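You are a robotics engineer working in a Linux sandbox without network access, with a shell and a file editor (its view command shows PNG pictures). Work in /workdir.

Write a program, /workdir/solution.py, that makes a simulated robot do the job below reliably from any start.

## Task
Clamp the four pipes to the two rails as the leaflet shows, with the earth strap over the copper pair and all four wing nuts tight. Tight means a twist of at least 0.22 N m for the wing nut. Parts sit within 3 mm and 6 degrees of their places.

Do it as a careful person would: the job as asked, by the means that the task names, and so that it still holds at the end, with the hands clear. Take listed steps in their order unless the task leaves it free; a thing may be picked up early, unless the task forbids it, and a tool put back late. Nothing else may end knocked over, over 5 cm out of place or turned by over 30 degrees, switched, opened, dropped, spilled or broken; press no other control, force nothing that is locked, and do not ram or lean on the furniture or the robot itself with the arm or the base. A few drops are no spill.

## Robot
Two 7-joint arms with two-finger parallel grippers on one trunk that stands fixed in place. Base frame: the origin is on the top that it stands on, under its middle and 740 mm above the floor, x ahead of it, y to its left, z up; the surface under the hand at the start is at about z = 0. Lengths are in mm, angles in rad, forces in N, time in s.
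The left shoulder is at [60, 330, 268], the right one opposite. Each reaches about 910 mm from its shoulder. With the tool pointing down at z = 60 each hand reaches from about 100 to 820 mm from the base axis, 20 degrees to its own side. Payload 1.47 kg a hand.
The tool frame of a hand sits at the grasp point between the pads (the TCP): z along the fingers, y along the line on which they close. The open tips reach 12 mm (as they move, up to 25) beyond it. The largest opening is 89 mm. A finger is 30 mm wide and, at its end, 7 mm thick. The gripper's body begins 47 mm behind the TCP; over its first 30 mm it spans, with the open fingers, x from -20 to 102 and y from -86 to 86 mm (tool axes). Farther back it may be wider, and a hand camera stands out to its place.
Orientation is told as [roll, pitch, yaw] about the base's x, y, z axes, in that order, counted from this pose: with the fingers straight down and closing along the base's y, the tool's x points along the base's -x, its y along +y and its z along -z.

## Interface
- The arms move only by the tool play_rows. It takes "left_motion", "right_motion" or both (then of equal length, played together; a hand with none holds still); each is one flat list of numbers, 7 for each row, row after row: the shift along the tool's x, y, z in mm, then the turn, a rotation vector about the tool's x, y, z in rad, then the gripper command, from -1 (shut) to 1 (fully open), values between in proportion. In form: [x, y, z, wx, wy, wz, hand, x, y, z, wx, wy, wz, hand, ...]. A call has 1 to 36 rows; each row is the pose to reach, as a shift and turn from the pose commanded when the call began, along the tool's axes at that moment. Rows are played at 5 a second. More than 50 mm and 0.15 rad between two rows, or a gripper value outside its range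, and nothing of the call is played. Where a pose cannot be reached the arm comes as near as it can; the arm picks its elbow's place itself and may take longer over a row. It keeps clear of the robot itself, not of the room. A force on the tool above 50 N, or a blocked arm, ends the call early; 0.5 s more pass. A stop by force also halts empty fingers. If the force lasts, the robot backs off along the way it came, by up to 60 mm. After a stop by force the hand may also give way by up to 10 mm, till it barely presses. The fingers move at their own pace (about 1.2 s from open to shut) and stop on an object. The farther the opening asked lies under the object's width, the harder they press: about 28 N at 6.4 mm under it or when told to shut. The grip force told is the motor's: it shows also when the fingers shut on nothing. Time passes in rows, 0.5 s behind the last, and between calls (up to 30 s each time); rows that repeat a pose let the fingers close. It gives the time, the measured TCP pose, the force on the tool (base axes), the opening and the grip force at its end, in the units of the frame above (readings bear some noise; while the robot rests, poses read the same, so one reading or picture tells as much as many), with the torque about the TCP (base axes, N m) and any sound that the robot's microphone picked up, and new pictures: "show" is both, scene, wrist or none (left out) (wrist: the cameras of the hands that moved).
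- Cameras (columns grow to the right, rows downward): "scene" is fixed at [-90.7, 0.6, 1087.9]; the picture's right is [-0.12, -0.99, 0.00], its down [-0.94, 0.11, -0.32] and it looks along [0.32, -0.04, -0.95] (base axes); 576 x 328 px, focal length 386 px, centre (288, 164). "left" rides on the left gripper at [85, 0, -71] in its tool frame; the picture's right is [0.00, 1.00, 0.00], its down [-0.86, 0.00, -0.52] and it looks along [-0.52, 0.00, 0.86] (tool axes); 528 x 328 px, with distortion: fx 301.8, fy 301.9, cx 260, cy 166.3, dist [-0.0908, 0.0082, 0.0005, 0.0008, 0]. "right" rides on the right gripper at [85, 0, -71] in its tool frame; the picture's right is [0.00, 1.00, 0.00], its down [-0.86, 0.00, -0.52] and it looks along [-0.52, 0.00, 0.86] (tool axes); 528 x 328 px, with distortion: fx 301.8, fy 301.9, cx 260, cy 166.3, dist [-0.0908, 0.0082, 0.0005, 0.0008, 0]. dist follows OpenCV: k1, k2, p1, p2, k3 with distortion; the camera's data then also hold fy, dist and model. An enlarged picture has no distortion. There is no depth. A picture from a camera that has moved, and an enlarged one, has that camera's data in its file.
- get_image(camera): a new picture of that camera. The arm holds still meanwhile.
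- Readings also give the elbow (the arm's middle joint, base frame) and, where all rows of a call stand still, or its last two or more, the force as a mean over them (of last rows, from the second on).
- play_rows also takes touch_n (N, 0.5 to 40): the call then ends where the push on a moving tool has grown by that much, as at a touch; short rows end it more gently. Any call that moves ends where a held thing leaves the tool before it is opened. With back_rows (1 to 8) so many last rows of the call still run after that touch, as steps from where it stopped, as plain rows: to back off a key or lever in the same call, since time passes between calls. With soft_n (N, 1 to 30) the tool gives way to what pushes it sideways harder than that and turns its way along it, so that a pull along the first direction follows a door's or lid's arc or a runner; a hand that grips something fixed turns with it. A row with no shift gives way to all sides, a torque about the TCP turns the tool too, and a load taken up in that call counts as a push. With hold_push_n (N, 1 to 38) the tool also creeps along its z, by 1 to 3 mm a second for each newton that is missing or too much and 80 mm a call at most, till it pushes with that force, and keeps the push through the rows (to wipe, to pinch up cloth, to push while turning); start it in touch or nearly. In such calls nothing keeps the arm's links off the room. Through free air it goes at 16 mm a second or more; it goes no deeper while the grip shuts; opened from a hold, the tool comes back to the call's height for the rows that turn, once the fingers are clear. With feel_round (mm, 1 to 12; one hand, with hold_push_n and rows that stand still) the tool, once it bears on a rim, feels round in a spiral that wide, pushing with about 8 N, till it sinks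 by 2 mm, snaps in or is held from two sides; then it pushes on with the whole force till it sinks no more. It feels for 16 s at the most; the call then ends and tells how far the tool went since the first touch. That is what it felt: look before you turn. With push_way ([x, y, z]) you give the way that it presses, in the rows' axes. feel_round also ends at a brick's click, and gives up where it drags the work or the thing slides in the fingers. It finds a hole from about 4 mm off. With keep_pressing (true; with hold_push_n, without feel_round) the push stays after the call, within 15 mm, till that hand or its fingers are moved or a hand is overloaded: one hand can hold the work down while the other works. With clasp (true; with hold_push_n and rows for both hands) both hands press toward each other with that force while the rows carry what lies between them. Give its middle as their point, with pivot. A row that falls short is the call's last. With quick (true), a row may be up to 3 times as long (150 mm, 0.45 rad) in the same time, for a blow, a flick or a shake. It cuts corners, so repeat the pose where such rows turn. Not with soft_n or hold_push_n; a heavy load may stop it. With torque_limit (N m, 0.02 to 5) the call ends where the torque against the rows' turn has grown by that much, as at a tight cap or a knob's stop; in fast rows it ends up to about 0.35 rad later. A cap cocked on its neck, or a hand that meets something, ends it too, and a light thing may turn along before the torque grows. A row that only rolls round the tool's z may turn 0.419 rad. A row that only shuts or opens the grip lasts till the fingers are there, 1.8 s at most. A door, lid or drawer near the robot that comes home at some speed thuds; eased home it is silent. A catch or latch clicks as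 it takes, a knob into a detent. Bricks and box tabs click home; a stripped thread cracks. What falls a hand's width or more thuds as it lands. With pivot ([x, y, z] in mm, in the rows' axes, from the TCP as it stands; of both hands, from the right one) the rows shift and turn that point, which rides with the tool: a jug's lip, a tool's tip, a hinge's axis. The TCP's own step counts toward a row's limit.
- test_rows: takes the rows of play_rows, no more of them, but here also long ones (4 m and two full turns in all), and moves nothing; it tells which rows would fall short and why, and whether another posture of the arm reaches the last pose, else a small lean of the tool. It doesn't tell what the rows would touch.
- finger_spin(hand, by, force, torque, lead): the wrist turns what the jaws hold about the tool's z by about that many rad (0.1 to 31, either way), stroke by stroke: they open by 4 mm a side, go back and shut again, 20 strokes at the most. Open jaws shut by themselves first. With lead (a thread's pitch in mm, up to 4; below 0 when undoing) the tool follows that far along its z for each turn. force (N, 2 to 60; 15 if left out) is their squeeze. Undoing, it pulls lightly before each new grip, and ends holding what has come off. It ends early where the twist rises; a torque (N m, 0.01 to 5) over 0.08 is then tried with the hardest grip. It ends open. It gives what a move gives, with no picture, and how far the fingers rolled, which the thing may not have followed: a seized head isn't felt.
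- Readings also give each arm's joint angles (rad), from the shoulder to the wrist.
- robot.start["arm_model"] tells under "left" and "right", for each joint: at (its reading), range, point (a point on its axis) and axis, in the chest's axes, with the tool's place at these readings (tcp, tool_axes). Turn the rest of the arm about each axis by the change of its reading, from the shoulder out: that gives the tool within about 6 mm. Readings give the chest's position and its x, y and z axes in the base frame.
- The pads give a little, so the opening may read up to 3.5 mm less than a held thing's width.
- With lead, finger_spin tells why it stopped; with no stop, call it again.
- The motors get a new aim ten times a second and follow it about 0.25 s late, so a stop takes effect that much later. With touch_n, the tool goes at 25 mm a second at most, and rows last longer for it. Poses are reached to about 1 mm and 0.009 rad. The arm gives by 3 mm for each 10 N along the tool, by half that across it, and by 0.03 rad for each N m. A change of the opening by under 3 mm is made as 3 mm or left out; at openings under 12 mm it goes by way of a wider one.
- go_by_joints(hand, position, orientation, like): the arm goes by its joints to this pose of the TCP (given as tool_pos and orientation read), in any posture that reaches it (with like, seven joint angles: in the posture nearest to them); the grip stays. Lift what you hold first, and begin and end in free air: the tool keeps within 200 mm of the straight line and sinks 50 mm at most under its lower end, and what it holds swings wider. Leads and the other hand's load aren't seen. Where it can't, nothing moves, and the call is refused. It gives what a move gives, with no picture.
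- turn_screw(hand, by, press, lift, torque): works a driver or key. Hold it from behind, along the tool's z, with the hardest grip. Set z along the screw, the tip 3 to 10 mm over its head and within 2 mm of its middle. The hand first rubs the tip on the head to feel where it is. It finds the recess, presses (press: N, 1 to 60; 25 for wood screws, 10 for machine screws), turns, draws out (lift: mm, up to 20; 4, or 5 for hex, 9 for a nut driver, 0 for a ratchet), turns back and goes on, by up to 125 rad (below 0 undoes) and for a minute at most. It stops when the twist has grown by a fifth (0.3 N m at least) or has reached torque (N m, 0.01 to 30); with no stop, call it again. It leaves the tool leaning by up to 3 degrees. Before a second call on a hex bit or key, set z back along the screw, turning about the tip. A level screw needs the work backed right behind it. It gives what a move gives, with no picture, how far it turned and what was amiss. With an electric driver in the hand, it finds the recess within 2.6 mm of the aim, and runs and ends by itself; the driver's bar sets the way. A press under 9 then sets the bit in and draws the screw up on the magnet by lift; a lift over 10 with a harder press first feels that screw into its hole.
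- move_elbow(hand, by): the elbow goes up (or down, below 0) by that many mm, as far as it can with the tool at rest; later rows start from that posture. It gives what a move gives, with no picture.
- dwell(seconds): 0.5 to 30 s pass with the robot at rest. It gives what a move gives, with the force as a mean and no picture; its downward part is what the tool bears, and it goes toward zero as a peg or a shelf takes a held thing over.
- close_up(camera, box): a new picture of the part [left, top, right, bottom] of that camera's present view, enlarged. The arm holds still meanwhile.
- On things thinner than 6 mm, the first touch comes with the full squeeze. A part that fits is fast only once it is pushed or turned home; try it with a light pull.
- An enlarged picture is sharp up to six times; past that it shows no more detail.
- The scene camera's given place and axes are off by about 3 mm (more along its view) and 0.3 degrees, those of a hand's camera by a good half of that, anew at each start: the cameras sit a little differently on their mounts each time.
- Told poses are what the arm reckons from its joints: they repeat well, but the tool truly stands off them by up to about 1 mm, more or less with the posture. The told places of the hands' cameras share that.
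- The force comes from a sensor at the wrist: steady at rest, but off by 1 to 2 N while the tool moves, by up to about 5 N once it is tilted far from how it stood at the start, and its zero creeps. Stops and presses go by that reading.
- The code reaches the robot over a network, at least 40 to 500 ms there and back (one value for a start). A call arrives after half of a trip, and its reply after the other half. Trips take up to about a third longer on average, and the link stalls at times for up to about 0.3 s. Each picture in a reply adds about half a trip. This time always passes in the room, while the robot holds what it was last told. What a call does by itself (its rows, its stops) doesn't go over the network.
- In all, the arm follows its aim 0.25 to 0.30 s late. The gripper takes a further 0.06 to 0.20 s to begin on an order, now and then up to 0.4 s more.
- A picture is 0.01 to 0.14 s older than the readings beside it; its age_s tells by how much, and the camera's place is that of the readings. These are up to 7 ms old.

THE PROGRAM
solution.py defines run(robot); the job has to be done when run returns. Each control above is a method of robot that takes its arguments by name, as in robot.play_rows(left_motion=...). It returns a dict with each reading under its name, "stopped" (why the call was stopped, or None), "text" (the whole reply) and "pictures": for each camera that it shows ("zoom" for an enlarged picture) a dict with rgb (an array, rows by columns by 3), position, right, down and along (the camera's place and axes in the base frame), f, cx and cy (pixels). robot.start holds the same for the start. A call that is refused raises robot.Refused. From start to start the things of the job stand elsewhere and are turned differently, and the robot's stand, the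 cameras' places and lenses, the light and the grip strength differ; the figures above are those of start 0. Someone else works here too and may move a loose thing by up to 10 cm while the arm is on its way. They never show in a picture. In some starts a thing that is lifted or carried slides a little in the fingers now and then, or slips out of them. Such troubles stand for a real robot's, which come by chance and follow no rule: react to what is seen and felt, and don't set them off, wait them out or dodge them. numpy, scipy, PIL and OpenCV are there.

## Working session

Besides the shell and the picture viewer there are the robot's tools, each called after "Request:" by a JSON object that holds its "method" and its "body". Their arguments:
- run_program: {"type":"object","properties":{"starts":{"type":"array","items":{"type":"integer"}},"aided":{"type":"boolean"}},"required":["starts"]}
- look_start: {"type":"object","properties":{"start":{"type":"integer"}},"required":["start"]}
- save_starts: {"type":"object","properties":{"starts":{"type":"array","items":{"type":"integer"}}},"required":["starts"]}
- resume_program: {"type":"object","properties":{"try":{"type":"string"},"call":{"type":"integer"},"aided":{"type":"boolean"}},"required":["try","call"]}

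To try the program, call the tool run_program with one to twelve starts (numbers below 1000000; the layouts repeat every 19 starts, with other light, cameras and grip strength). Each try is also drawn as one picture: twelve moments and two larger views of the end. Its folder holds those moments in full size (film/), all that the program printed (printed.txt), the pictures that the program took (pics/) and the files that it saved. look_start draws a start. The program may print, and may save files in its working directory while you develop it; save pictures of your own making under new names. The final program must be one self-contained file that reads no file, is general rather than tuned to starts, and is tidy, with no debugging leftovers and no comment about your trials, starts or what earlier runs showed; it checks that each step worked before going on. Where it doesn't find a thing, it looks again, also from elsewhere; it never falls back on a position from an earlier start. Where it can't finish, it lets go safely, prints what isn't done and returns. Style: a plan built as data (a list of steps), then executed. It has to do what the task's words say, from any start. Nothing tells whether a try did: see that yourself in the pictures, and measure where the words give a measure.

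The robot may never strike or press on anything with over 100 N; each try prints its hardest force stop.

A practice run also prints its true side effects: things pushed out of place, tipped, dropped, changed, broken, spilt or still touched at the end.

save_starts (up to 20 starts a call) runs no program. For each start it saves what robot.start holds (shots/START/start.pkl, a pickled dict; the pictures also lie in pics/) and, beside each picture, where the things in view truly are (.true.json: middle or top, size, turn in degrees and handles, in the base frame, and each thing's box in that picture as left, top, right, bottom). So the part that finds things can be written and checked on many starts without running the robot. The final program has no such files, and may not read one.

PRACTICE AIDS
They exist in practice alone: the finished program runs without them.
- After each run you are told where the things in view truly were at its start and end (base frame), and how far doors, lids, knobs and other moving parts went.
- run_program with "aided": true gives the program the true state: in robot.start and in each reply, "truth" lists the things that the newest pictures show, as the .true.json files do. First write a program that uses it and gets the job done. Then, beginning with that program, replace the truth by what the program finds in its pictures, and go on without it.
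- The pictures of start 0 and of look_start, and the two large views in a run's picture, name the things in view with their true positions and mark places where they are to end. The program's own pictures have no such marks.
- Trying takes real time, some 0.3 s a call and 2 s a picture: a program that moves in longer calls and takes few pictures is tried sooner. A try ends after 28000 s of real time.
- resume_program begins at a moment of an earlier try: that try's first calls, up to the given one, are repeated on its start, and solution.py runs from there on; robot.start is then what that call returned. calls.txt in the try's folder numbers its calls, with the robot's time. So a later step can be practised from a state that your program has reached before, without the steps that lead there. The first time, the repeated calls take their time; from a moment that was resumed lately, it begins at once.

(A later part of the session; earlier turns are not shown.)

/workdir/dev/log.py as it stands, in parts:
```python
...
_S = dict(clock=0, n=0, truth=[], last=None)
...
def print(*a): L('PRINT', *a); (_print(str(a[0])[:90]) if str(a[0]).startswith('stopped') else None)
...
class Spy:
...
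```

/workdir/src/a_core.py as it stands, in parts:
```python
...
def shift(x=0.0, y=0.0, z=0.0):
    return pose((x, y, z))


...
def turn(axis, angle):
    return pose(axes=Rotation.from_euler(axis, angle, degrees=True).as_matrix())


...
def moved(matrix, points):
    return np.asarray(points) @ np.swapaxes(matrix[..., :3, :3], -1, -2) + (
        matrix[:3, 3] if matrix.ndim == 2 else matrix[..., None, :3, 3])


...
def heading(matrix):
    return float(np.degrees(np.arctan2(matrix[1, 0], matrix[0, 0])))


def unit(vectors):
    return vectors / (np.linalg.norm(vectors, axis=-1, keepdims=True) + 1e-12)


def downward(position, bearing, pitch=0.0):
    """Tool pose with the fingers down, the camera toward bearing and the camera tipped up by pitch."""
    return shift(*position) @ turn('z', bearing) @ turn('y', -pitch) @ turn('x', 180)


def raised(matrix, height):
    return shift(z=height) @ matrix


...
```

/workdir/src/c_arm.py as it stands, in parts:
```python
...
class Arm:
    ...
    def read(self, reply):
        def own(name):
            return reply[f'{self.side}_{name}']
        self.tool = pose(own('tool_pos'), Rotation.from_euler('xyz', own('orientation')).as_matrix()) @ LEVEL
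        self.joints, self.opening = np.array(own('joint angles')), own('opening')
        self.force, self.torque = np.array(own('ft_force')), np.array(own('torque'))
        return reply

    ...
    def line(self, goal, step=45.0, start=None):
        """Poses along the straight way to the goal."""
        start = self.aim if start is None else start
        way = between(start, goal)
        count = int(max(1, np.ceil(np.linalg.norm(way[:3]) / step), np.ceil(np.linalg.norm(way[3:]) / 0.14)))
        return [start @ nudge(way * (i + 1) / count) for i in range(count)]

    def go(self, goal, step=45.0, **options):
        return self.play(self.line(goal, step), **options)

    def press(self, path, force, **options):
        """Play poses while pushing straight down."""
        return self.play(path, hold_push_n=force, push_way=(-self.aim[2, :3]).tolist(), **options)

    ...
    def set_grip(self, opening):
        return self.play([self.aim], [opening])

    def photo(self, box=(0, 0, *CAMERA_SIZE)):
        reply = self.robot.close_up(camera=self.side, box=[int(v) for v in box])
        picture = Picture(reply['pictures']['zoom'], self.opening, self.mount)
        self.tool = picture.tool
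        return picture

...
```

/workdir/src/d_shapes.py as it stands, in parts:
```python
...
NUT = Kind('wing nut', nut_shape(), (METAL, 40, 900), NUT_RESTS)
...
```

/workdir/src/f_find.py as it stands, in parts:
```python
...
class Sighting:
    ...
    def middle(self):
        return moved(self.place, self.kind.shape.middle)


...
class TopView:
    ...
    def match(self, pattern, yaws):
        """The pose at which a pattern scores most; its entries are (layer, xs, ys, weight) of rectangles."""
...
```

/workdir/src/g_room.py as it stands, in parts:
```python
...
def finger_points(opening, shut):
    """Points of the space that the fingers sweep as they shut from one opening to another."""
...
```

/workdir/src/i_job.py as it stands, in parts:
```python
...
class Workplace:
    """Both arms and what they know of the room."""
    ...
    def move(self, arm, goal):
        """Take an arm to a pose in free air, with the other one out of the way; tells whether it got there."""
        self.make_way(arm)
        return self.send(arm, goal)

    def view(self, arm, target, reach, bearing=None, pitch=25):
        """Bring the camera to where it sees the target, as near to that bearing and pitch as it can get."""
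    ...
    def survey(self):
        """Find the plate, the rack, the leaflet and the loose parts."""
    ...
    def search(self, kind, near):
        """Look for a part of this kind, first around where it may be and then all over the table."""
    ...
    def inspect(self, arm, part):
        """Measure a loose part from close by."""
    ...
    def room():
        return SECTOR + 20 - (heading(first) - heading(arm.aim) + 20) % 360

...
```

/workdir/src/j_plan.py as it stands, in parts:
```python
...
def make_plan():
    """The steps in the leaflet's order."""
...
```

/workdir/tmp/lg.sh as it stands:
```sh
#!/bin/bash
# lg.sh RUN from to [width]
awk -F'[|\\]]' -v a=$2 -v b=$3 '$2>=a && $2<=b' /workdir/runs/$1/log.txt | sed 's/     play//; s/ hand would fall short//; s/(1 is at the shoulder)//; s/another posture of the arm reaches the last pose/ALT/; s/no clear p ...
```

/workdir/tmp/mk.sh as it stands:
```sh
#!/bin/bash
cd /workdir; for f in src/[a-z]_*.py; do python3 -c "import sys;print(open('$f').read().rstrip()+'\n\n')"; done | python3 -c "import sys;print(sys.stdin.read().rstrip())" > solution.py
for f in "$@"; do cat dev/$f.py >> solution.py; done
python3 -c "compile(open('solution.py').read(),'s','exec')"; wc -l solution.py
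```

```bash
cd /workdir && tmp/lg.sh 036_start33 128 215 230 | grep -v "test left" | head -50
```

```text
[159|132]   confirm [ 0.7  0.4 -0.6  0.1  0.3 -0.1] 0.99 true [-0.2 -0.6  0.2] y90.0 t0
[159|132] PRINT done: small saddle on the far rail
[164|137] inspect large saddle [ 249.5 -690.    13.2] moved [-0.8 -1.2 -0.3] q0.79 up1.00 true [-0.5  0.  -0.8] y-144.0 t0
[167|140] PICK large saddle right w 30.0 [ 254.1 -686.6   34.4] b37 l20 cost 3.5 direct
[169|141] r {'touch_n': 4} [ 253.7 -686.2   34.5] F [ 0.  -0.5 -0.2] Tz -0.01 w 45.6 q7 -1.049 
[172|144]   load [ 0.1 -0.2  1.2  0.1 -0.2  0. ] borne 0.84 w30.0 true [-0.8  0.1  0. ] y-143.0 t0
[172|144] PRINT large saddle on the near rail: the right hand doesn't get to the seat
[172|144] PRINT large saddle on the near rail: the right hand doesn't get to the seat
[172|144] PRINT large saddle on the near rail: the right hand doesn't get to the seat
[177|148] r {'touch_n': 3} [ 284.4 -687.3   34.4] F [ 0.2 -0.6  0.3] Tz -0.02 w 30.0 q7 -0.946 ['st 14: touch']
[179|150] SET DOWN [ 279.9 -690.2   13.5]
[181|153] inspect large saddle [ 279.3 -690.2   13.3] moved [-0.6  0.  -0.2] q0.82 up1.00 true [-0.7 -0.2 -0.7] y-150.0 t0
[183|156] PICK large saddle right w 30.0 [ 284.2 -687.3   34.4] b30 l20 cost 3.5 direct
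[185|157] r {'touch_n': 4} [ 283.9 -686.7   34.2] F [ 0.1 -0.3 -0.1] Tz -0.02 w 46.4 q7 -0.949 
[188|160]   load [ 0.  -0.2  1.   0.   0.1 -0. ] borne 0.85 w30.0 true [-0.5 -0.9  0.4] y-150.0 t0
[188|160] PRINT large saddle on the near rail: the right hand doesn't get to the seat
[188|160] PRINT large saddle on the near rail: the right hand doesn't get to the seat
[188|160] PRINT large saddle on the near rail: the right hand doesn't get to the seat
[193|164] r {'touch_n': 3} [ 285.3 -687.1   34.3] F [ 0.  -0.3  0.2] Tz -0.02 w 30.0 q7 -0.951 ['st 14: touch']
[196|166] SET DOWN [ 280.4 -690.2   13.5]
[196|167]    test right: row 1 (row 1: joint 7 at its end ; short by 14.0 mm and 0.838 rad; ALT)
[200|169] inspect large saddle [ 280.4 -689.2   13.4] moved [-0.1  1.  -0.1] q0.83 up1.00 true [-0.6  0.8 -0.6] y-150.0 t0
[202|172] PICK large saddle right w 30.0 [ 275.5 -692.    34.7] b-150 l20 cost 3.5 direct
[204|173] r {'touch_n': 4} [ 276.  -692.    34.5] F [-0.3  0.   0. ] Tz 0.0 w 46.4 q7 0.937 
[206|176]   load [ 0.2  0.3  1.1 -0.   0.1 -0. ] borne 0.90 w30.0 true [-0.3  0.6 -0.1] y-150.0 t0
[206|176] PRINT large saddle on the near rail: the right hand doesn't get to the seat
[206|176] PRINT large saddle on the near rail: the right hand doesn't get to the seat
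[206|176] PRINT large saddle on the near rail: the right hand doesn't get to the seat
[212|180] r {'touch_n': 3} [ 275.2 -693.2   34.5] F [0.  0.  0.4] Tz -0.01 w 30.0 q7 0.963 ['st 14: touch']
[214|182] SET DOWN [ 279.8 -690.1   13.5]
[216|185] inspect large saddle [ 279.3 -690.1   13.4] moved [-0.5  0.1 -0.1] q0.83 up1.00 true [-0.7 -0.1 -0.6] y-150.0 t0
[218|188] PICK large saddle right w 30.0 [ 274.4 -692.9   34.6] b-150 l20 cost 3.5 direct
[220|189] r {'touch_n': 4} [ 274.4 -693.    34.9] F [ 0.  -0.4  0.1] Tz 0.01 w 46.4 q7 0.967 
[223|192]   load [ 0.5  0.3  1.1 -0.  -0.   0.1] borne 0.90 w30.0 true [-0.5  0.1  0.4] y-150.0 t0
[223|192] PRINT large saddle on the near rail: the right hand doesn't get to the seat
[223|192] PRINT large saddle on the near rail: the right hand doesn't get to the seat
[223|192] PRINT large saddle on the near rail: the right hand doesn't get to the seat
[228|196] r {'touch_n': 3} [ 274.8 -694.    34.7] F [-0.3  0.1  0.5] Tz 0.0 w 30.0 q7 0.963 ['st 14: touch']
[230|198] SET DOWN [ 280.  -690.7   13.5]
[230|199]    test right: row 1 (row 1: joint 7 at its end ; short by 15.0 mm and 0.89 rad; ALT)
[235|201] inspect large saddle [ 279.1 -691.3   13.1] moved [-0.9 -0.6 -0.4] q0.79 up1.00 true [-0.9 -0.3 -0.9] y-150.0 t0
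[237|204] PICK large saddle right w 30.0 [ 284.  -688.4   34.3] b30 l20 cost 3.5 direct
[239|205] r {'touch_n': 4} [ 283.6 -689.    34.2] F [ 0.  -0.4  0. ] Tz -0.01 w 45.6 q7 -0.932 
[242|208]   load [-0.1 -0.2  1.1 -0.   0.2  0. ] borne 0.86 w30.0 true [-0.5 -0.7  0.3] y-150.0 t0
[246|214]   stud [0.  0.1 0. ] 0.59
```

```bash
cd /workdir && tmp/lg.sh 036_start33 825 3425 200 | grep -v "   test\|NO WAY\|touch_n': [23]\|stud" | awk '{k=$2 $3 $4 $5; if(k!=p) print; p=k}' | cut -c1-190 | head -120
```

```text
[933|826]   load [-0.5  0.3 -0.1  0.  -0.1  0. ] borne 0.82 w21.9 true [-0.7  0.8 -0.2] y-51.0 t0
[943|838]   load [-0.1  0.1  0.1 -0.  -0.1  0. ] borne 0.82 w21.9 true [0.6 1.5 0.2] y180.0 t1
[946|840] l {'touch_n': 4} [ 327.4 -147.6   96.9] F [ 0.8 -1.6 -0.1] Tz 0.06 w 21.9 q7 1.304 ['st 6: touch']
[946|840]   lowered over -0.7 (from 18.9) [ 0.4 -0.4]
[946|840]   seated -0.7 [ 0.8 -1.6 -0.1]
[950|845]   confirm [ 0.4 -0.1 -1.   0.   0.  -0.1] 0.79 true [0.4 1.4 1.4] y180.0 t0
[950|845] PRINT done: earth strap over the copper pair
[965|850] inspect wing nut [ 469.9 -383.3    6.8] moved [ 0.3 -0.2  0. ] q0.87 up-0.17 true [-0.1 -0.3 -0.2] y149.0 t100
[969|853] PICK wing nut right w 39 [ 474.3 -375.7   24.7] b60 l0 cost 6.1 relay
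[971|854] r {'touch_n': 4} [ 474.5 -375.4   25. ] F [ 0.  -0.5  0.1] Tz 0.02 w 47.2 q7 -1.155 
[974|857]   load [0. 0. 0. 0. 0. 0.] borne 0.04 w38.9 true [ -8.  -11.   37.7] y161.0 t35
[975|858]     go_b r  [ 474.1 -375.7   71.7] F [-0.1 -0.6 -0.1] Tz 0.02 w 0.0 q7 -1.155 ['stopped: the held thing left the tool']
[975|858] PRINT wing nut on the near small top: the wing nut slipped out of the fingers
[975|858] SEARCH wing nut [ 474.1 -375.7   71.7]
[976|860] found [197. -38.] q0.83 u-0.2; [ 429. -165.] q0.63 u-0.2; [520.  10.] q0.90 u-0.2; [ 111. -178.] q1.00 u-0.2; [ 483. -351.] q0.79 u-0.2
[991|865] inspect wing nut [201.  -37.2   6.6] moved [ 3.6  0.7 -0.2] q0.90 up-0.18 true [ 0.   0.8 -0.4] y-27.0 t100
[994|868] PICK wing nut left w 39 [196.8 -44.9  24.7] b-117 l0 cost 6.9 relay
[1001|873]   load [ 0.1 -0.5 -0.  -0.3  0.1  0.1] borne 0.94 w38.9 true [1.  0.9 0.1] y-26.0 t100
[1004|875]     go_b l  [285.6   8.7  91.5] F [ 2.9  0.2 -2.3] Tz -0.14 w 0.0 q7 -1.838 ['stopped: the held thing left the tool']
[1004|875] PRINT wing nut on the near small top: the wing nut slipped out of the fingers
[1004|875] SEARCH wing nut [285.6   8.7  91.5]
[1006|877] found [ 429. -165.] q0.63 u-0.2; [520.  10.] q0.90 u-0.2; [ 111. -178.] q1.00 u-0.2; [ 483. -351.] q0.79 u-0.2; [288.   5.] q0.95 u-0.2
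[1019|882] inspect wing nut [ 482.7 -351.8    6.4] moved [ 0.2 -0.7 -0.4] q0.85 up-0.42 true [-0.3  0.2  0.4] y156.0 t114
[1024|885] PUSH wing nut right [ 482.7 -351.8    6.4] [ 495.5 -323.9   26.5] b65 l0 by [-18.8 -40.9   0. ] cost 12.3
[1028|887] r {'touch_n': 12} [ 476.9 -365.4   26.6] F [ 0.2 -0.3  0.1] Tz 0.02 w 14.9 q7 -1.225 
[1031|889] SEARCH wing nut [ 469.4 -380.8    6.4]
[1032|891] found [ 429. -165.] q0.63 u-0.2; [520.  10.] q0.90 u-0.2; [ 111. -178.] q1.00 u-0.2; [288.   5.] q0.95 u-0.2; [ 467. -389.] q0.95 u-0.2
[1040|894] inspect wing nut [ 467.2 -388.8    6.9] moved [-0.1 -0.1  0.1] q0.94 up-0.18 true [-0.8 -0.8 -0.1] y156.0 t100
[1043|897] PICK wing nut right w 39 [ 470.6 -380.6   24.7] b66 l0 cost 6.8 relay
[1049|902]   load [-0.1  0.2 -0.8 -0.4  0.2  0.1] borne 0.95 w38.9 true [-0.6 -0.3  0.2] y156.0 t100
[1067|912] SET DOWN [480.4 109.4  10.6]
[1089|921] inspect wing nut [473.6 109.8  10.6] moved [-6.8  0.4  0. ] q0.72 up1.00 true [ 0.6  0.8 -0.4] y90.0 t0
[1093|924] PICK wing nut left w 4 [473.6 109.8  36.4] b-90 l0 cost 2.6 direct
[1095|925] l {'touch_n': 4} [473.4 109.8  36.2] F [ 0.3 -1.4 -1. ] Tz 0.01 w 24.0 q7 -1.079 
[1098|928]   load [-0.6 -0.3 -0.1  0.   0.8 -0.1] borne 0.78 w4.1 true [0.2 0.7 0.2] y90.0 t0
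[1105|939]   load [ 0.1 -0.1  0.  -0.  -0.5  0.1] borne 0.80 w4.1 true [128.1 -24.3 109.1] y-23.0 t100
[1109|941] l {'touch_n': 4} [ 274.8 -148.1  111.8] F [ 0.4 -1.7 -0.2] Tz 0.02 w 4.1 q7 1.696 ['st 9: touch']
[1109|941]   lowered over 7.7 (from 16.9) [-0.  -0.2]
[1113|942] l {'hold_push_n': 4} [ 274.5 -147.3  111.2] F [ 1.7 -2.2  3.6] Tz 0.04 w 4.1 q7 -0.295 
[1115|943] l {'touch_n': 6} [ 274.6 -147.3  111.2] F [ 1.6 -2.6 -0.8] Tz 0.0 w 4.1 q7 -0.295 ['st 8: touch']
[1117|945] PRINT done: wing nut on the near small top
[1122|950]   nut [-0.   0.1  7.4  0.   0.  60. ] 0.43 true [ 0.2  1.3 -0.7] y90.0 t0
[1124|951] l {'touch_n': 4} [ 275.4 -147.2  112.7] F [ 0.6 -1.5 -0.6] Tz 0.01 w 59.9 q7 1.681 
[1130|953] l {'torque_limit': 0.15} [ 275.7 -147.5  112.3] F [ 2.1 -5.3 -0.7] Tz 0.05 w 4.1 q7 -1.82 
[1293|1023]   nut [-0.  -0.7 -2.4  0.   0.   1.5] 0.31 true [ 0.6  0.6 -1.5] y34.0 t0
[1293|1023] PRINT done: wing nut on the near small top tight
[1315|1032] inspect wing nut [519.3   9.6   6.8] moved [-0.9 -0.1  0.1] q0.85 up-0.19 true [-0.7  0.6 -0.2] y39.0 t100
[1322|1035] PUSH wing nut right [519.3   9.6   6.8] [515.3 -28.   25.7] b-6 l0 by [ 4.9 44.7  0. ] cost 12.3
[1326|1037] r {'touch_n': 12} [519.2  17.1  25.9] F [ 0.4 -0.5  0.4] Tz 0.02 w 0.0 q7 0.763 
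[1329|1039] SEARCH wing nut [522.8  41.1   6.8]
[1342|1047] found [ 429. -165.] q0.63 u-0.2; [ 111. -178.] q1.00 u-0.2; [288.   5.] q0.95 u-0.2; [528.  35.] q0.96 u-0.2
[1349|1050] inspect wing nut [528.9  34.7   6.6] moved [ 0.5  0.1 -0.2] q0.89 up-0.18 true [-0.1  0.7 -0.4] y-3.0 t100
[1352|1053] PICK wing nut left w 39 [528.1  25.9  24.7] b-93 l0 cost 6.9 relay
[1360|1058]   load [ 0.2 -0.8 -0.  -1.1 -0.   0.1] borne 0.96 w38.9 true [ 0.4  1.3 -0.3] y-3.0 t99
[1372|1067] SET DOWN [480.4   9.5  10.6]
[1389|1076] inspect wing nut [483.3  16.1  10.6] moved [2.9 6.6 0. ] q0.64 up1.00 true [-0.7  0.1 -0.4] y-30.0 t0
[1392|1079] PICK wing nut right w 4 [483.3  16.1  36.3] b-31 l0 cost 2.6 direct
[1394|1080] r {'touch_n': 4} [482.7  15.8  36.4] F [ 0.3 -0.6  0.5] Tz 0.03 w 24.0 q7 1.229 
[1396|1083]   load [ 0.2  0.1  0.2 -0.   0.  -0.1] borne 0.71 w4.1 true [-0.8  0.2 -0.4] y-31.0 t1
[1401|1085]     go_b r  [ 421.3 -125.8  151.7] F [-0.2 -0.8  0.6] Tz 0.03 w 0.0 q7 -1.415 ['stopped: the held thing left the tool']
[1401|1085] PRINT wing nut on the far small top: the wing nut slipped out of the fingers
[1401|1085] SEARCH wing nut [ 421.3 -125.8  151.7]
[1402|1087] found [ 429. -165.] q0.63 u-0.2; [ 111. -178.] q1.00 u-0.2; [288.   5.] q0.95 u-0.2; [ 462. -129.] q0.82 u-0.2
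[1514|1411] inspect wing nut [ 109.2 -177.7    6.4] moved [-1.4  0.4 -0.4] q0.84 up-0.18 true [ 0.2  1.3 -0.6] y-23.0 t100
[1520|1414] PUSH wing nut left [ 109.2 -177.7    6.4] [  70.6 -172.3   29.6] b-8 l15 by [44.6 -6.2  0. ] cost 13.2
[1524|1416] l {'touch_n': 12} [ 115.8 -178.8   29.9] F [ 0.2 -1.  -1.4] Tz -0.05 w 15.1 q7 1.014 
[1527|1418] SEARCH wing nut [ 140.9 -182.1    6.4]
[1531|1442] found [ 429. -165.] q0.63 u-0.2; [288.   5.] q0.95 u-0.2; [ 462. -129.] q0.82 u-0.2; [ 124. -186.] q0.87 u-0.2
[1594|1626] inspect wing nut [ 123.7 -185.     6.4] moved [-0.1  0.6 -0.4] q0.74 up-0.19 true [ 0.7  1.  -0.6] y-45.0 t100
[1600|1629] PUSH wing nut left [ 123.7 -185.     6.4] [  86.2 -185.    29.6] b0 l15 by [45.  0.  0.] cost 13.2
[1604|1631] l {'touch_n': 12} [ 131.  -185.2   29.9] F [-0.3 -1.1 -1.1] Tz -0.05 w 15.1 q7 1.1 
[1607|1633] SEARCH wing nut [ 155.1 -185.     6.4]
[1617|1680] found [ 429. -165.] q0.63 u-0.2; [288.   5.] q0.95 u-0.2; [ 462. -129.] q0.82 u-0.2; [ 141. -190.] q0.90 u-0.2; [ -41. -326.] q0.72 u-0.2
[1704|1846] inspect wing nut [ 140.9 -190.     6.6] moved [ 0.1  0.5 -0.2] q0.76 up-0.19 true [ 0.9  1.  -0.4] y-41.0 t100
[1709|1849] PUSH wing nut left [ 140.9 -190.     6.6] [ 148.1 -155.    26.7] b-12 l15 by [ -9.  -44.1   0. ] cost 13.3
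[1713|1851] l {'touch_n': 12} [ 140.1 -198.7   28.5] F [0.7 2.1 2.7] Tz -0.04 w 0.0 q7 0.937 
[1716|1853] SEARCH wing nut [ 134.7 -220.4    6.6]
[1718|1855] found [ 429. -165.] q0.63 u-0.2; [288.   5.] q0.95 u-0.2; [ 462. -129.] q0.82 u-0.2; [ -41. -326.] q0.72 u-0.2; [ 137. -221.] q0.92 u-0.2
[1728|1859] inspect wing nut [ 137.  -220.5    6.4] moved [-0.1  0.2 -0.4] q0.78 up-0.19 true [-0.   1.5 -0.6] y-30.0 t100
[1733|1862] PUSH wing nut left [ 137.  -220.5    6.4] [ 113.6 -243.7   29.6] b45 l15 by [32.  31.7  0. ] cost 13.4
[1737|1864] l {'touch_n': 12} [ 145.8 -212.    30.1] F [ 0.6 -1.3 -1.8] Tz -0.07 w 15.1 q7 1.798 
[1740|1866] SEARCH wing nut [ 159.4 -198.3    6.4]
[1752|1872] found [ 429. -165.] q0.63 u-0.2; [288.   5.] q0.95 u-0.2; [ 462. -129.] q0.82 u-0.2; [ -41. -326.] q0.72 u-0.2; [ 161. -200.] q0.91 u-0.2
[1912|2221] inspect wing nut [ 162.1 -199.6    6.4] moved [ 1.1  0.7 -0.3] q0.74 up-0.19 true [ 1.1  1.4 -0.6] y-47.0 t100
[1917|2224] PUSH wing nut left [ 162.1 -199.6    6.4] [ 192.9 -219.1   29.6] b-32 l15 by [-38.   24.1   0. ] cost 13.4
[1922|2226] l {'touch_n': 12} [ 154.8 -194.6   29.6] F [ 0.4 -2.5 -1.5] Tz 0.07 w 15.1 q7 1.267 
[1924|2228] SEARCH wing nut [ 135.3 -182.6    6.4]
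[1929|2250] found [ 429. -165.] q0.63 u-0.2; [288.   5.] q0.95 u-0.2; [ 462. -129.] q0.82 u-0.2; [ -41. -326.] q0.72 u-0.2; [ 140. -179.] q0.90 u-0.2
[1944|2309] inspect wing nut [ 140.1 -179.4    6.5] moved [-0.2  0.  -0.2] q0.85 up-0.19 true [ 0.1  0.6 -0.5] y-84.0 t100
[1950|2312] PUSH wing nut left [ 140.1 -179.4    6.5] [ 145.9 -143.1   25.7] b171 l0 by [ -7.2 -44.4   0. ] cost 12.6
[1955|2314] l {'touch_n': 12} [ 138.6 -186.9   26.6] F [0.  0.4 1.2] Tz 0.0 w 0.0 q7 -1.892 
[1956|2315] l  [ 138.4 -183.7   57.4] F [ 0.1 -1.6 -1.5] Tz -0.02 w 0.0 q7 -1.888 ['left hand out of reach, approached as far as the arm can: row 3 (row 3: the arm would meet the other']
[1957|2316] SEARCH wing nut [ 135.1 -210.1    6.5]
[1959|2318] found [ 429. -165.] q0.63 u-0.2; [288.   5.] q0.95 u-0.2; [ 462. -129.] q0.82 u-0.2; [ -41. -326.] q0.72 u-0.2; [ 141. -209.] q0.89 u-0.2
[1984|2329] inspect wing nut [ 141.2 -208.2    6.5] moved [ 0.2  1.  -0.3] q0.73 up-0.19 true [ 0.2  1.8 -0.5] y-61.0 t100
[1989|2332] PUSH wing nut left [ 141.2 -208.2    6.5] [ 123.2 -239.2   29.6] b60 l15 by [22.6 38.9  0. ] cost 13.6
[1993|2334] l {'touch_n': 12} [ 146.1 -200.2   29.3] F [ 0.7 -1.7 -1.9] Tz -0.06 w 15.1 q7 2.077 
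[1996|2336] SEARCH wing nut [ 157.1 -180.9    6.5]
[2012|2407] found [ 429. -165.] q0.63 u-0.2; [288.   5.] q0.95 u-0.2; [ 462. -129.] q0.82 u-0.2; [ -41. -326.] q0.72 u-0.2; [ 147. -182.] q0.90 u-0.2
[2201|2885] inspect wing nut [ 147.3 -182.     6.4] moved [ 0.3  0.2 -0.4] q0.73 up-0.19 true [ 0.3  1.  -0.6] y-20.0 t100
[2207|2888] PUSH wing nut left [ 147.3 -182.     6.4] [ 167.1 -153.4   26.7] b-35 l15 by [-25.6 -37.    0. ] cost 13.2
[2211|2890] l {'touch_n': 12} [ 142.  -190.5   27.2] F [ 0.7 -0.4 -1.4] Tz -0.05 w 0.0 q7 0.396 
[2214|2892] SEARCH wing nut [ 129.5 -207.7    6.4]
[2216|2894] found [ 429. -165.] q0.63 u-0.2; [288.   5.] q0.95 u-0.2; [ 462. -129.] q0.82 u-0.2; [ -41. -326.] q0.72 u-0.2; [ 132. -212.] q0.79 u-0.2
[2227|2898] inspect wing nut [ 131.3 -211.6    6.1] moved [-0.3  0.2 -0.7] q0.62 up-0.42 true [0.3 1.4 0.1] y-21.0 t114
[2232|2901] PUSH wing nut left [ 131.3 -211.6    6.1] [ 103.4 -233.5   29.6] b38 l15 by [35.4 27.8  0. ] cost 13.2
[2237|2903] l {'touch_n': 12} [ 138.8 -206.    29.4] F [-0.1 -1.5 -1.8] Tz -0.05 w 14.9 q7 1.681 
[2239|2905] SEARCH wing nut [ 156.  -192.2    6.1]
[2256|2976] found [ 429. -165.] q0.63 u-0.2; [288.   5.] q0.95 u-0.2; [ 462. -129.] q0.82 u-0.2; [ -41. -326.] q0.72 u-0.2; [ 155. -205.] q0.82 u-0.2
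[2288|3065] inspect wing nut [ 154.9 -204.9    6.6] moved [ 0.3 -0.1 -0.2] q0.72 up-0.20 true [ 0.9  1.1 -0.4] y-75.0 t100
[2293|3068] PUSH wing nut left [ 154.9 -204.9    6.6] [ 182.6 -221.    29.6] b-30 l15 by [-38.9  22.7   0. ] cost 13.1
[2297|3070] l {'touch_n': 12} [ 143.7 -198.6   30.1] F [ 0.2 -2.5 -1.4] Tz 0.09 w 15.1 q7 1.363 
[2300|3072] SEARCH wing nut [ 127.7 -189.     6.6]
[2303|3083] found [ 429. -165.] q0.63 u-0.2; [288.   5.] q0.95 u-0.2; [ 462. -129.] q0.82 u-0.2; [ -41. -326.] q0.72 u-0.2; [ 128. -186.] q0.80 u-0.2
[2313|3118] inspect wing nut [ 128.2 -186.5    6.2] moved [ 0.4 -0.4 -0.5] q0.73 up-0.42 true [0.2 0.5 0.2] y-103.0 t114
[2316|3121] PICK wing nut left w 39 [ 117.7 -184.1   27.1] b167 l10 cost 11.2 relay
[2322|3126]   load [ 0.3 -0.3  0.2 -1.2 -0.1 -0. ] borne 0.93 w38.9 true [ 0.2 -0.3  0.2] y-103.0 t113
[2337|3206] SET DOWN [480.2   9.4   6.3]
[2345|3209] inspect wing nut [480.8  10.    6.1] moved [ 0.5  0.6 -0.2] q0.84 up-0.42 true [0.8 1.  0.1] y-43.0 t114
[2349|3212] PICK wing nut left w 39 [473.3   2.1  27.1] b-134 l10 cost 11.1 relay
```

```bash
cd /workdir && python3 - <<'E'
import glob,re
for f in sorted(glob.glob('runs/03[0-6]*/log.txt')+glob.glob('runs/02[4-9]*/log.txt')):
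    L=open(f).read().split('\n'); last=None; n=0; out=[]
    for i,l in enumerate(L):
        if ' PICK ' in l: last=l; n+=1
        if 'slipped out' in l:
            t=lambda s:int(re.match(r'\[(\d+)',s).group(1))
            p0=re.search(r'\[([^\]]*)\] b',last).group(1).split(); p1=re.search(r'\[([^\]|]*)\]$',L[i+1].strip())
            out.append(f"#{n} {' '.join(last.split()[2:4])} w{re.search(r' w (\S+)',last).group(1)} +{t(l)-t(last)}s {[round(float(x)) for x in p0]}->{p1 and [round(float(x)) for x in p1.group(1).split()]}")
        m=re.search(r'load \[([^\]]*)\] borne ([\d.]+)',l)
        if m:
            v=[float(x) for x in m.group(1).split()]
            if max(abs(v[0]),abs(v[2]))>3 or abs(v[4])>4: out.append(f"#{n} slide {' '.join(last.split()[2:4])} {v[0],v[2],v[4]}")
    if n: print(f.split('/')[1],n,'picks;',' | '.join(out))
E
tmp/lg.sh 036_start33 3370 3415 200 | grep -v "   test\|NO WAY"
```

```text
025_start10 10 picks; 
025_start2 10 picks; 
026_start10 16 picks; #3 slide large saddle (-0.1, -4.1, 0.0)
026_start2 17 picks; 
027_start10 5 picks; 
027_start2 3 picks; 
028_start2 10 picks; #3 slide hot pipe (0.3, -4.0, -0.2) | #3 slide hot pipe (-3.7, 0.0, 0.1)
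029_start2 14 picks; 
030_start2 2 picks; 
031_start2 2 picks; 
032_start2 4 picks; 
033_start13 19 picks; 
033_start14 13 picks; #1 slide small saddle (-0.6, -3.6, 0.4)
033_start15 23 picks; #9 small top w30.0 +7s [456, -612, 36]->[455, -612, 76] | #15 wing nut w39 +10s [152, -394, 29]->[157, -427, 62] | #18 wing nut w39 +16s [316, -644, 25]->[284, -770, 326] | #21 wing nut w21 +11s [209, -288, 28]->[215, -282, 74]
033_start16 25 picks; 
033_start17 24 picks; #24 wing nut w31.7 +9s [220, -520, 28]->[221, -520, 76]
033_start18 27 picks; 
034_start15 1 picks; 
036_start24 4 picks; #4 large saddle w30.0 +6s [252, -375, 34]->[253, -359, 77]
036_start32 22 picks; 
036_start33 31 picks; #20 wing nut w39 +6s [474, -376, 25]->[474, -376, 72] | #21 wing nut w39 +10s [197, -45, 25]->[286, 9, 92] | #25 wing nut w4 +9s [483, 16, 36]->[421, -126, 152] | #31 wing nut w4 +27s [515, 86, 36]->[277, -266, 152]
036_start34 15 picks; 
036_start36 26 picks; #10 small top w76.0 +6s [312, -684, 27]->[318, -685, 66] | #21 wing nut w4 +7s [316, 86, 36]->[428, -231, 150]
036_start39 20 picks; 
[2633|3370] PICK wing nut left w 4 [514.8  85.6  36.3] b-60 l0 cost 3.8 direct
[2634|3371] l {'touch_n': 4} [514.6  85.9  35.9] F [-0.4 -1.3 -1. ] Tz -0.01 w 24.3 q7 -0.555 
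[2637|3374]   load [-0.4 -0.3  0.1  0.  -0.1 -0.1] borne 0.85 w4.1 true [0.6 0.4 0.4] y-60.0 t1
[2644|3381]   stud [-0.9  0.5  0. ] 0.59
[2645|3384]   stud [-0.2  0.4  0. ] 0.65
[2645|3385]   load [-0.1 -0.1  0.1  0.   0.  -0.1] borne 0.76 w4.1 true [-0.   1.1  0.6] y90.0 t1
[2650|3387] l {'touch_n': 4} [ 275.5 -265.9  119. ] F [-0.6 -1.  -0.8] Tz -0.01 w 4.1 q7 2.786 ['st 9: touch']
[2650|3387]   lowered over 7.8 (from 17.3) [-0.1 -0.1]
[2653|3388] l {'hold_push_n': 4} [ 274.6 -265.6  118.5] F [ 0.  -1.6  3.1] Tz 0.03 w 4.1 q7 0.866 
[2656|3389] l {'touch_n': 6} [ 274.6 -265.6  118.5] F [ 2.1 -4.8 -4.1] Tz 0.02 w 4.1 q7 0.866 
[2656|3389] PRINT wing nut on the near large top: the wing nut doesn't catch the thread
[2658|3393] l {'touch_n': 4} [ 274.  -265.4  119.8] F [-0.1 -0.5  1.1] Tz -0.01 w 4.1 q7 0.866 ['st 1: touch']
[2658|3393]   SLIPPED OUT to [ 274.  -265.4  119.8] b-30 l1
[2660|3394]     go_b l  [ 277.4 -265.8  151.7] F [-0.8 -1.7 -1.1] Tz -0.02 w 0.0 q7 2.278 ['stopped: the held thing left the tool']
[2660|3394] PRINT wing nut on the near large top: the wing nut slipped out of the fingers
[2660|3394] SEARCH wing nut [ 277.4 -265.8  151.7]
[2669|3400] found [ 429. -165.] q0.63 u-0.2; [288.   5.] q0.95 u-0.2; [ -41. -326.] q0.72 u-0.2; [ 219. -292.] q0.86 u-0.2
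[2676|3411] PRINT wing nut on the near large top: no hand gets at the wing nut
[2676|3411] SEARCH wing nut [ 340.3 -209.    -0. ]
```

```bash
cd /workdir && cat > dev/e12.py <<'E'

def run(robot):
    robot = Spy(robot)
    plan = make_plan()
    place = Workplace(robot, [step.kind for step in plan if step.fetch])
    place.survey()
    arm = place.arms[0]
    nut = min((p for p in place.room.loose if p.kind is NUT), key=lambda p: np.linalg.norm(p.middle[:2] - (187, 580)))
    home = np.array([150., 640, 0])
    def truth():
        t = min((t for t in _S['truth'] if 'nut' in t['name']), key=lambda t: np.linalg.norm(nut.middle - t['centre']))
        return t['centre'], t['yaw'], t['tilt']
    for i, (force, opening, pitch, roll, rel) in enumerate([(2, 0, 0, 0, 0), (4, 0, 0, 0, 90), (2, 0, 0, 0, 45), (2, 0, 20, 0, 0), (2, 0, 0, 20, 90), (2, 0, 30, 0, 90), (2, 0, 0, 30, 0), (2, 8, 0, 0, 0), (2, 8, 0, 0, 90), (1, 0, 20, 20, 45), (6, 0, 0, 0, 45), (2, 0, -20, 0, 135)]):
        arm.set_grip(50)
        place.view(arm, nut.middle, 200)
        try: place.inspect(arm, nut)
        except Missing:
            place.search(NUT, nut.middle); nut = min((p for p in place.room.loose if p.kind is NUT), key=lambda p: np.linalg.norm(p.middle - nut.middle)); place.view(arm, nut.middle, 200); place.inspect(arm, nut)
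        arm.go(arm.aim); t0 = truth()
        pts = moved(nut.place, NUT.shape.corners); top = pts[pts[:, 2] > pts[:, 2].max() - 1.0].mean(0)
        b = (heading(nut.place) + rel) % 180
        axes = turn('z', b) @ turn('x', roll) @ downward((0, 0, 0), 0, pitch)
        tips = moved(axes, finger_points(opening, opening)); low = tips[tips[:, 2] < tips[:, 2].min() + 1.5].mean(0) * (1, 1, 0) + (0, 0, tips[:, 2].min())
        tool = shift(*(top - low)) @ axes
        if not place.move(arm, raised(tool, 50)): L('skip'); continue
        arm.set_grip(opening)
        arm.go(raised(tool, 8)); arm.go(raised(tool, -4), 2, touch_n=1.5)
        way = home - nut.middle * (1, 1, 0); way = unit(way + np.random.normal(size=3) * (15, 15, 0)) * 70
        arm.press([arm.aim] * 2 + arm.line(shift(*way) @ arm.aim, 4), force)
        arm.go(raised(arm.aim, 40))
        before = nut.middle; nut.place = shift(*way) @ nut.place
        arm.set_grip(50); place.view(arm, nut.middle, 230); arm.photo(); arm.go(arm.aim); t1 = truth()
        L('RESULT', (force, opening, pitch, roll, rel), 'way', way[:2], 'rel dir', round((np.degrees(np.arctan2(way[1], way[0])) - heading(nut.place)) % 360), 'went', (np.array(t1[0]) - t0[0])[:2], t0[1:], t1[1:])
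        nut.place = shift(*(np.array(t1[0]) - nut.middle) * (1, 1, 0)) @ nut.place
E
tmp/mk.sh log e12
```

```text
2235 solution.py
```

Request:
{"method": "run_program", "body": {"starts": [1], "aided": true}}

```text
start 1: the program ran to its end; ended at 335 s after 222 calls; force stops 0; side effects: none; picture: runs/039_start1/film.png
truly, at the start (base frame, mm): small clamp saddle middle [116.0, 172.0, 11.0], turned 14.0 degrees; small clamp top middle [116.0, 45.0, 11.0], turned 92.0 degrees; hot copper pipe middle [340.0, 403.0, 17.0], turned -90.0 degrees; small clamp saddle middle [86.0, -111.0, 11.0], turned 77.0 degrees; small clamp top middle [469.0, -119.0, 11.0], turned 47.0 degrees; cold copper pipe middle [340.0, 453.0, 17.0], turned -90.0 degrees; large clamp saddle middle [383.0, -41.0, 14.0], turned 112.0 degrees; large clamp top middle [564.0, -143.0, 13.0], turned -96.0 degrees; waste pipe middle [340.0, 508.0, 22.0], turned -90.0 degrees; large clamp saddle middle [452.0, -278.0, 14.0], turned 135.0 degrees; large clamp top middle [253.0, -107.0, 13.0], turned 117.0 degrees; waste pipe middle [340.0, 569.0, 22.0], turned -90.0 degrees; earth strap middle [143.0, 450.0, 10.0], turned 166.0 degrees; wing nut middle [139.0, 249.0, 7.0], turned -74.0 degrees; leaflet middle [633.0, 221.0, 133.0], turned -80.0 degrees
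truly, at the end (base frame, mm): small clamp saddle middle [116.0, 172.0, 11.0], turned 14.0 degrees; small clamp top middle [116.0, 45.0, 11.0], turned 92.0 degrees; hot copper pipe middle [340.0, 403.0, 17.0], turned -90.0 degrees; small clamp saddle middle [86.0, -111.0, 11.0], turned 77.0 degrees; small clamp top middle [469.0, -119.0, 11.0], turned 47.0 degrees; cold copper pipe middle [340.0, 453.0, 17.0], turned -90.0 degrees; large clamp saddle middle [383.0, -41.0, 14.0], turned 112.0 degrees; large clamp top middle [564.0, -143.0, 13.0], turned -96.0 degrees; waste pipe middle [340.0, 508.0, 22.0], turned -90.0 degrees; large clamp saddle middle [452.0, -278.0, 14.0], turned 135.0 degrees; large clamp top middle [253.0, -107.0, 13.0], turned 117.0 degrees; waste pipe middle [340.0, 569.0, 22.0], turned -90.0 degrees; earth strap middle [143.0, 450.0, 10.0], turned 166.0 degrees; wing nut middle [169.0, 629.0, 6.0], turned 63.0 degrees; wing nut middle [185.0, 103.0, 7.0], turned -147.0 degrees; cone spring middle [215.0, 820.0, 12.0], turned 50.0 degrees
```

```bash
cd /workdir && grep "RESULT\|hold_push\|skip" runs/039_start1/log.txt | cut -c1-200
```

```text
[102|63]     play l {'hold_push_n': 2} [133.8 637.5  28.2] F [ 0.1  0.2 -0.2] Tz 0.01 w 0.0 q7 -0.138 
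[108|68] RESULT (2, 0, 0, 0, 0) way [-43.7  54.7] rel dir 61 went [ 5. -1.] (67.0, 100) (73.0, 114)
[122|77]     play l {'hold_push_n': 4} [132.9 628.1  25.8] F [-0.1 -0.2  0.2] Tz 0.01 w 0.0 q7 1.525 
[126|82] RESULT (4, 0, 0, 0, 90) way [-51.2  47.8] rel dir 64 went [-19.  12.] (73.0, 114) (34.0, 0)
[142|91]     play l {'hold_push_n': 2} [167.6 659.3  26.8] F [ 0.  -0.4  0.2] Tz 0.01 w 0.0 q7 0.127 
[147|96] RESULT (2, 0, 0, 0, 45) way [-3.1 69.9] rel dir 58 went [-2.  0.] (34.0, 0) (25.0, 0)
[163|105]     play l {'hold_push_n': 2} [146.  657.2  29. ] F [ 0.2 -0.7 -0.2] Tz 0.05 w 0.0 q7 -1.927 
[168|110] RESULT (2, 0, 20, 0, 0) way [-26.9  64.6] rel dir 88 went [0. 0.] (25.0, 0) (25.0, 0)
[185|119]     play l {'hold_push_n': 2} [131.3 649.8  28.8] F [-0.4  0.4  0.1] Tz 0.03 w 0.0 q7 1.063 
[190|124] RESULT (2, 0, 0, 20, 90) way [-40.6  57.1] rel dir 101 went [0. 0.] (25.0, 0) (25.0, 0)
[205|133]     play l {'hold_push_n': 2} [131.8 651.   28.7] F [ 0.3 -2.6  3.7] Tz -0.03 w 0.0 q7 2.361 
[210|138] RESULT (2, 0, 30, 0, 90) way [-37.1  59.4] rel dir 97 went [0. 0.] (25.0, 0) (25.0, 0)
[226|147]     play l {'hold_push_n': 2} [123.2 635.4  29.6] F [-0.3 -0.2 -0.1] Tz -0.02 w 0.0 q7 0.812 
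[232|152] RESULT (2, 0, 0, 30, 0) way [-48.6  50.3] rel dir 109 went [0. 0.] (25.0, 0) (26.0, 0)
[249|161]     play l {'hold_push_n': 2} [133.5 650.7  35.4] F [ 0.3 -0.9  1.2] Tz 0.0 w 7.5 q7 -0.876 
[253|166] RESULT (2, 8, 0, 0, 0) way [-35.8  60.1] rel dir 95 went [-31.  61.] (26.0, 0) (26.0, 0)
[269|175]     play l {'hold_push_n': 2} [204.  629.   38.8] F [0.1 0.  0.1] Tz 0.0 w 7.2 q7 0.908 
[274|180] RESULT (2, 8, 0, 0, 90) way [ 66.1 -23.1] rel dir 314 went [ 25. -16.] (26.0, 0) (71.0, 114)
[288|189]     play l {'hold_push_n': 1} [140.3 575.5  38.5] F [-0.7  0.2 -0.2] Tz 0.0 w 0.0 q7 1.662 
[293|194] RESULT (1, 0, 20, 20, 45) way [-17.2 -67.8] rel dir 184 went [0. 0.] (71.0, 114) (71.0, 114)
[308|203]     play l {'hold_push_n': 6} [138.2 704.1  24.6] F [ 0.9 -4.1  6.6] Tz 0.01 w 0.0 q7 0.649 
[313|208] RESULT (6, 0, 0, 0, 45) way [-19.4  67.3] rel dir 35 went [ 1. -1.] (71.0, 114) (67.0, 100)
[330|217]     play l {'hold_push_n': 2} [ 82.9 650.3  34.6] F [-0.3  0.2  0.2] Tz 0.02 w 0.0 q7 -0.614 
[335|222] RESULT (2, 0, -20, 0, 135) way [-68.5  14.4] rel dir 101 went [ 5. -5.] (67.0, 100) (63.0, 114)
```

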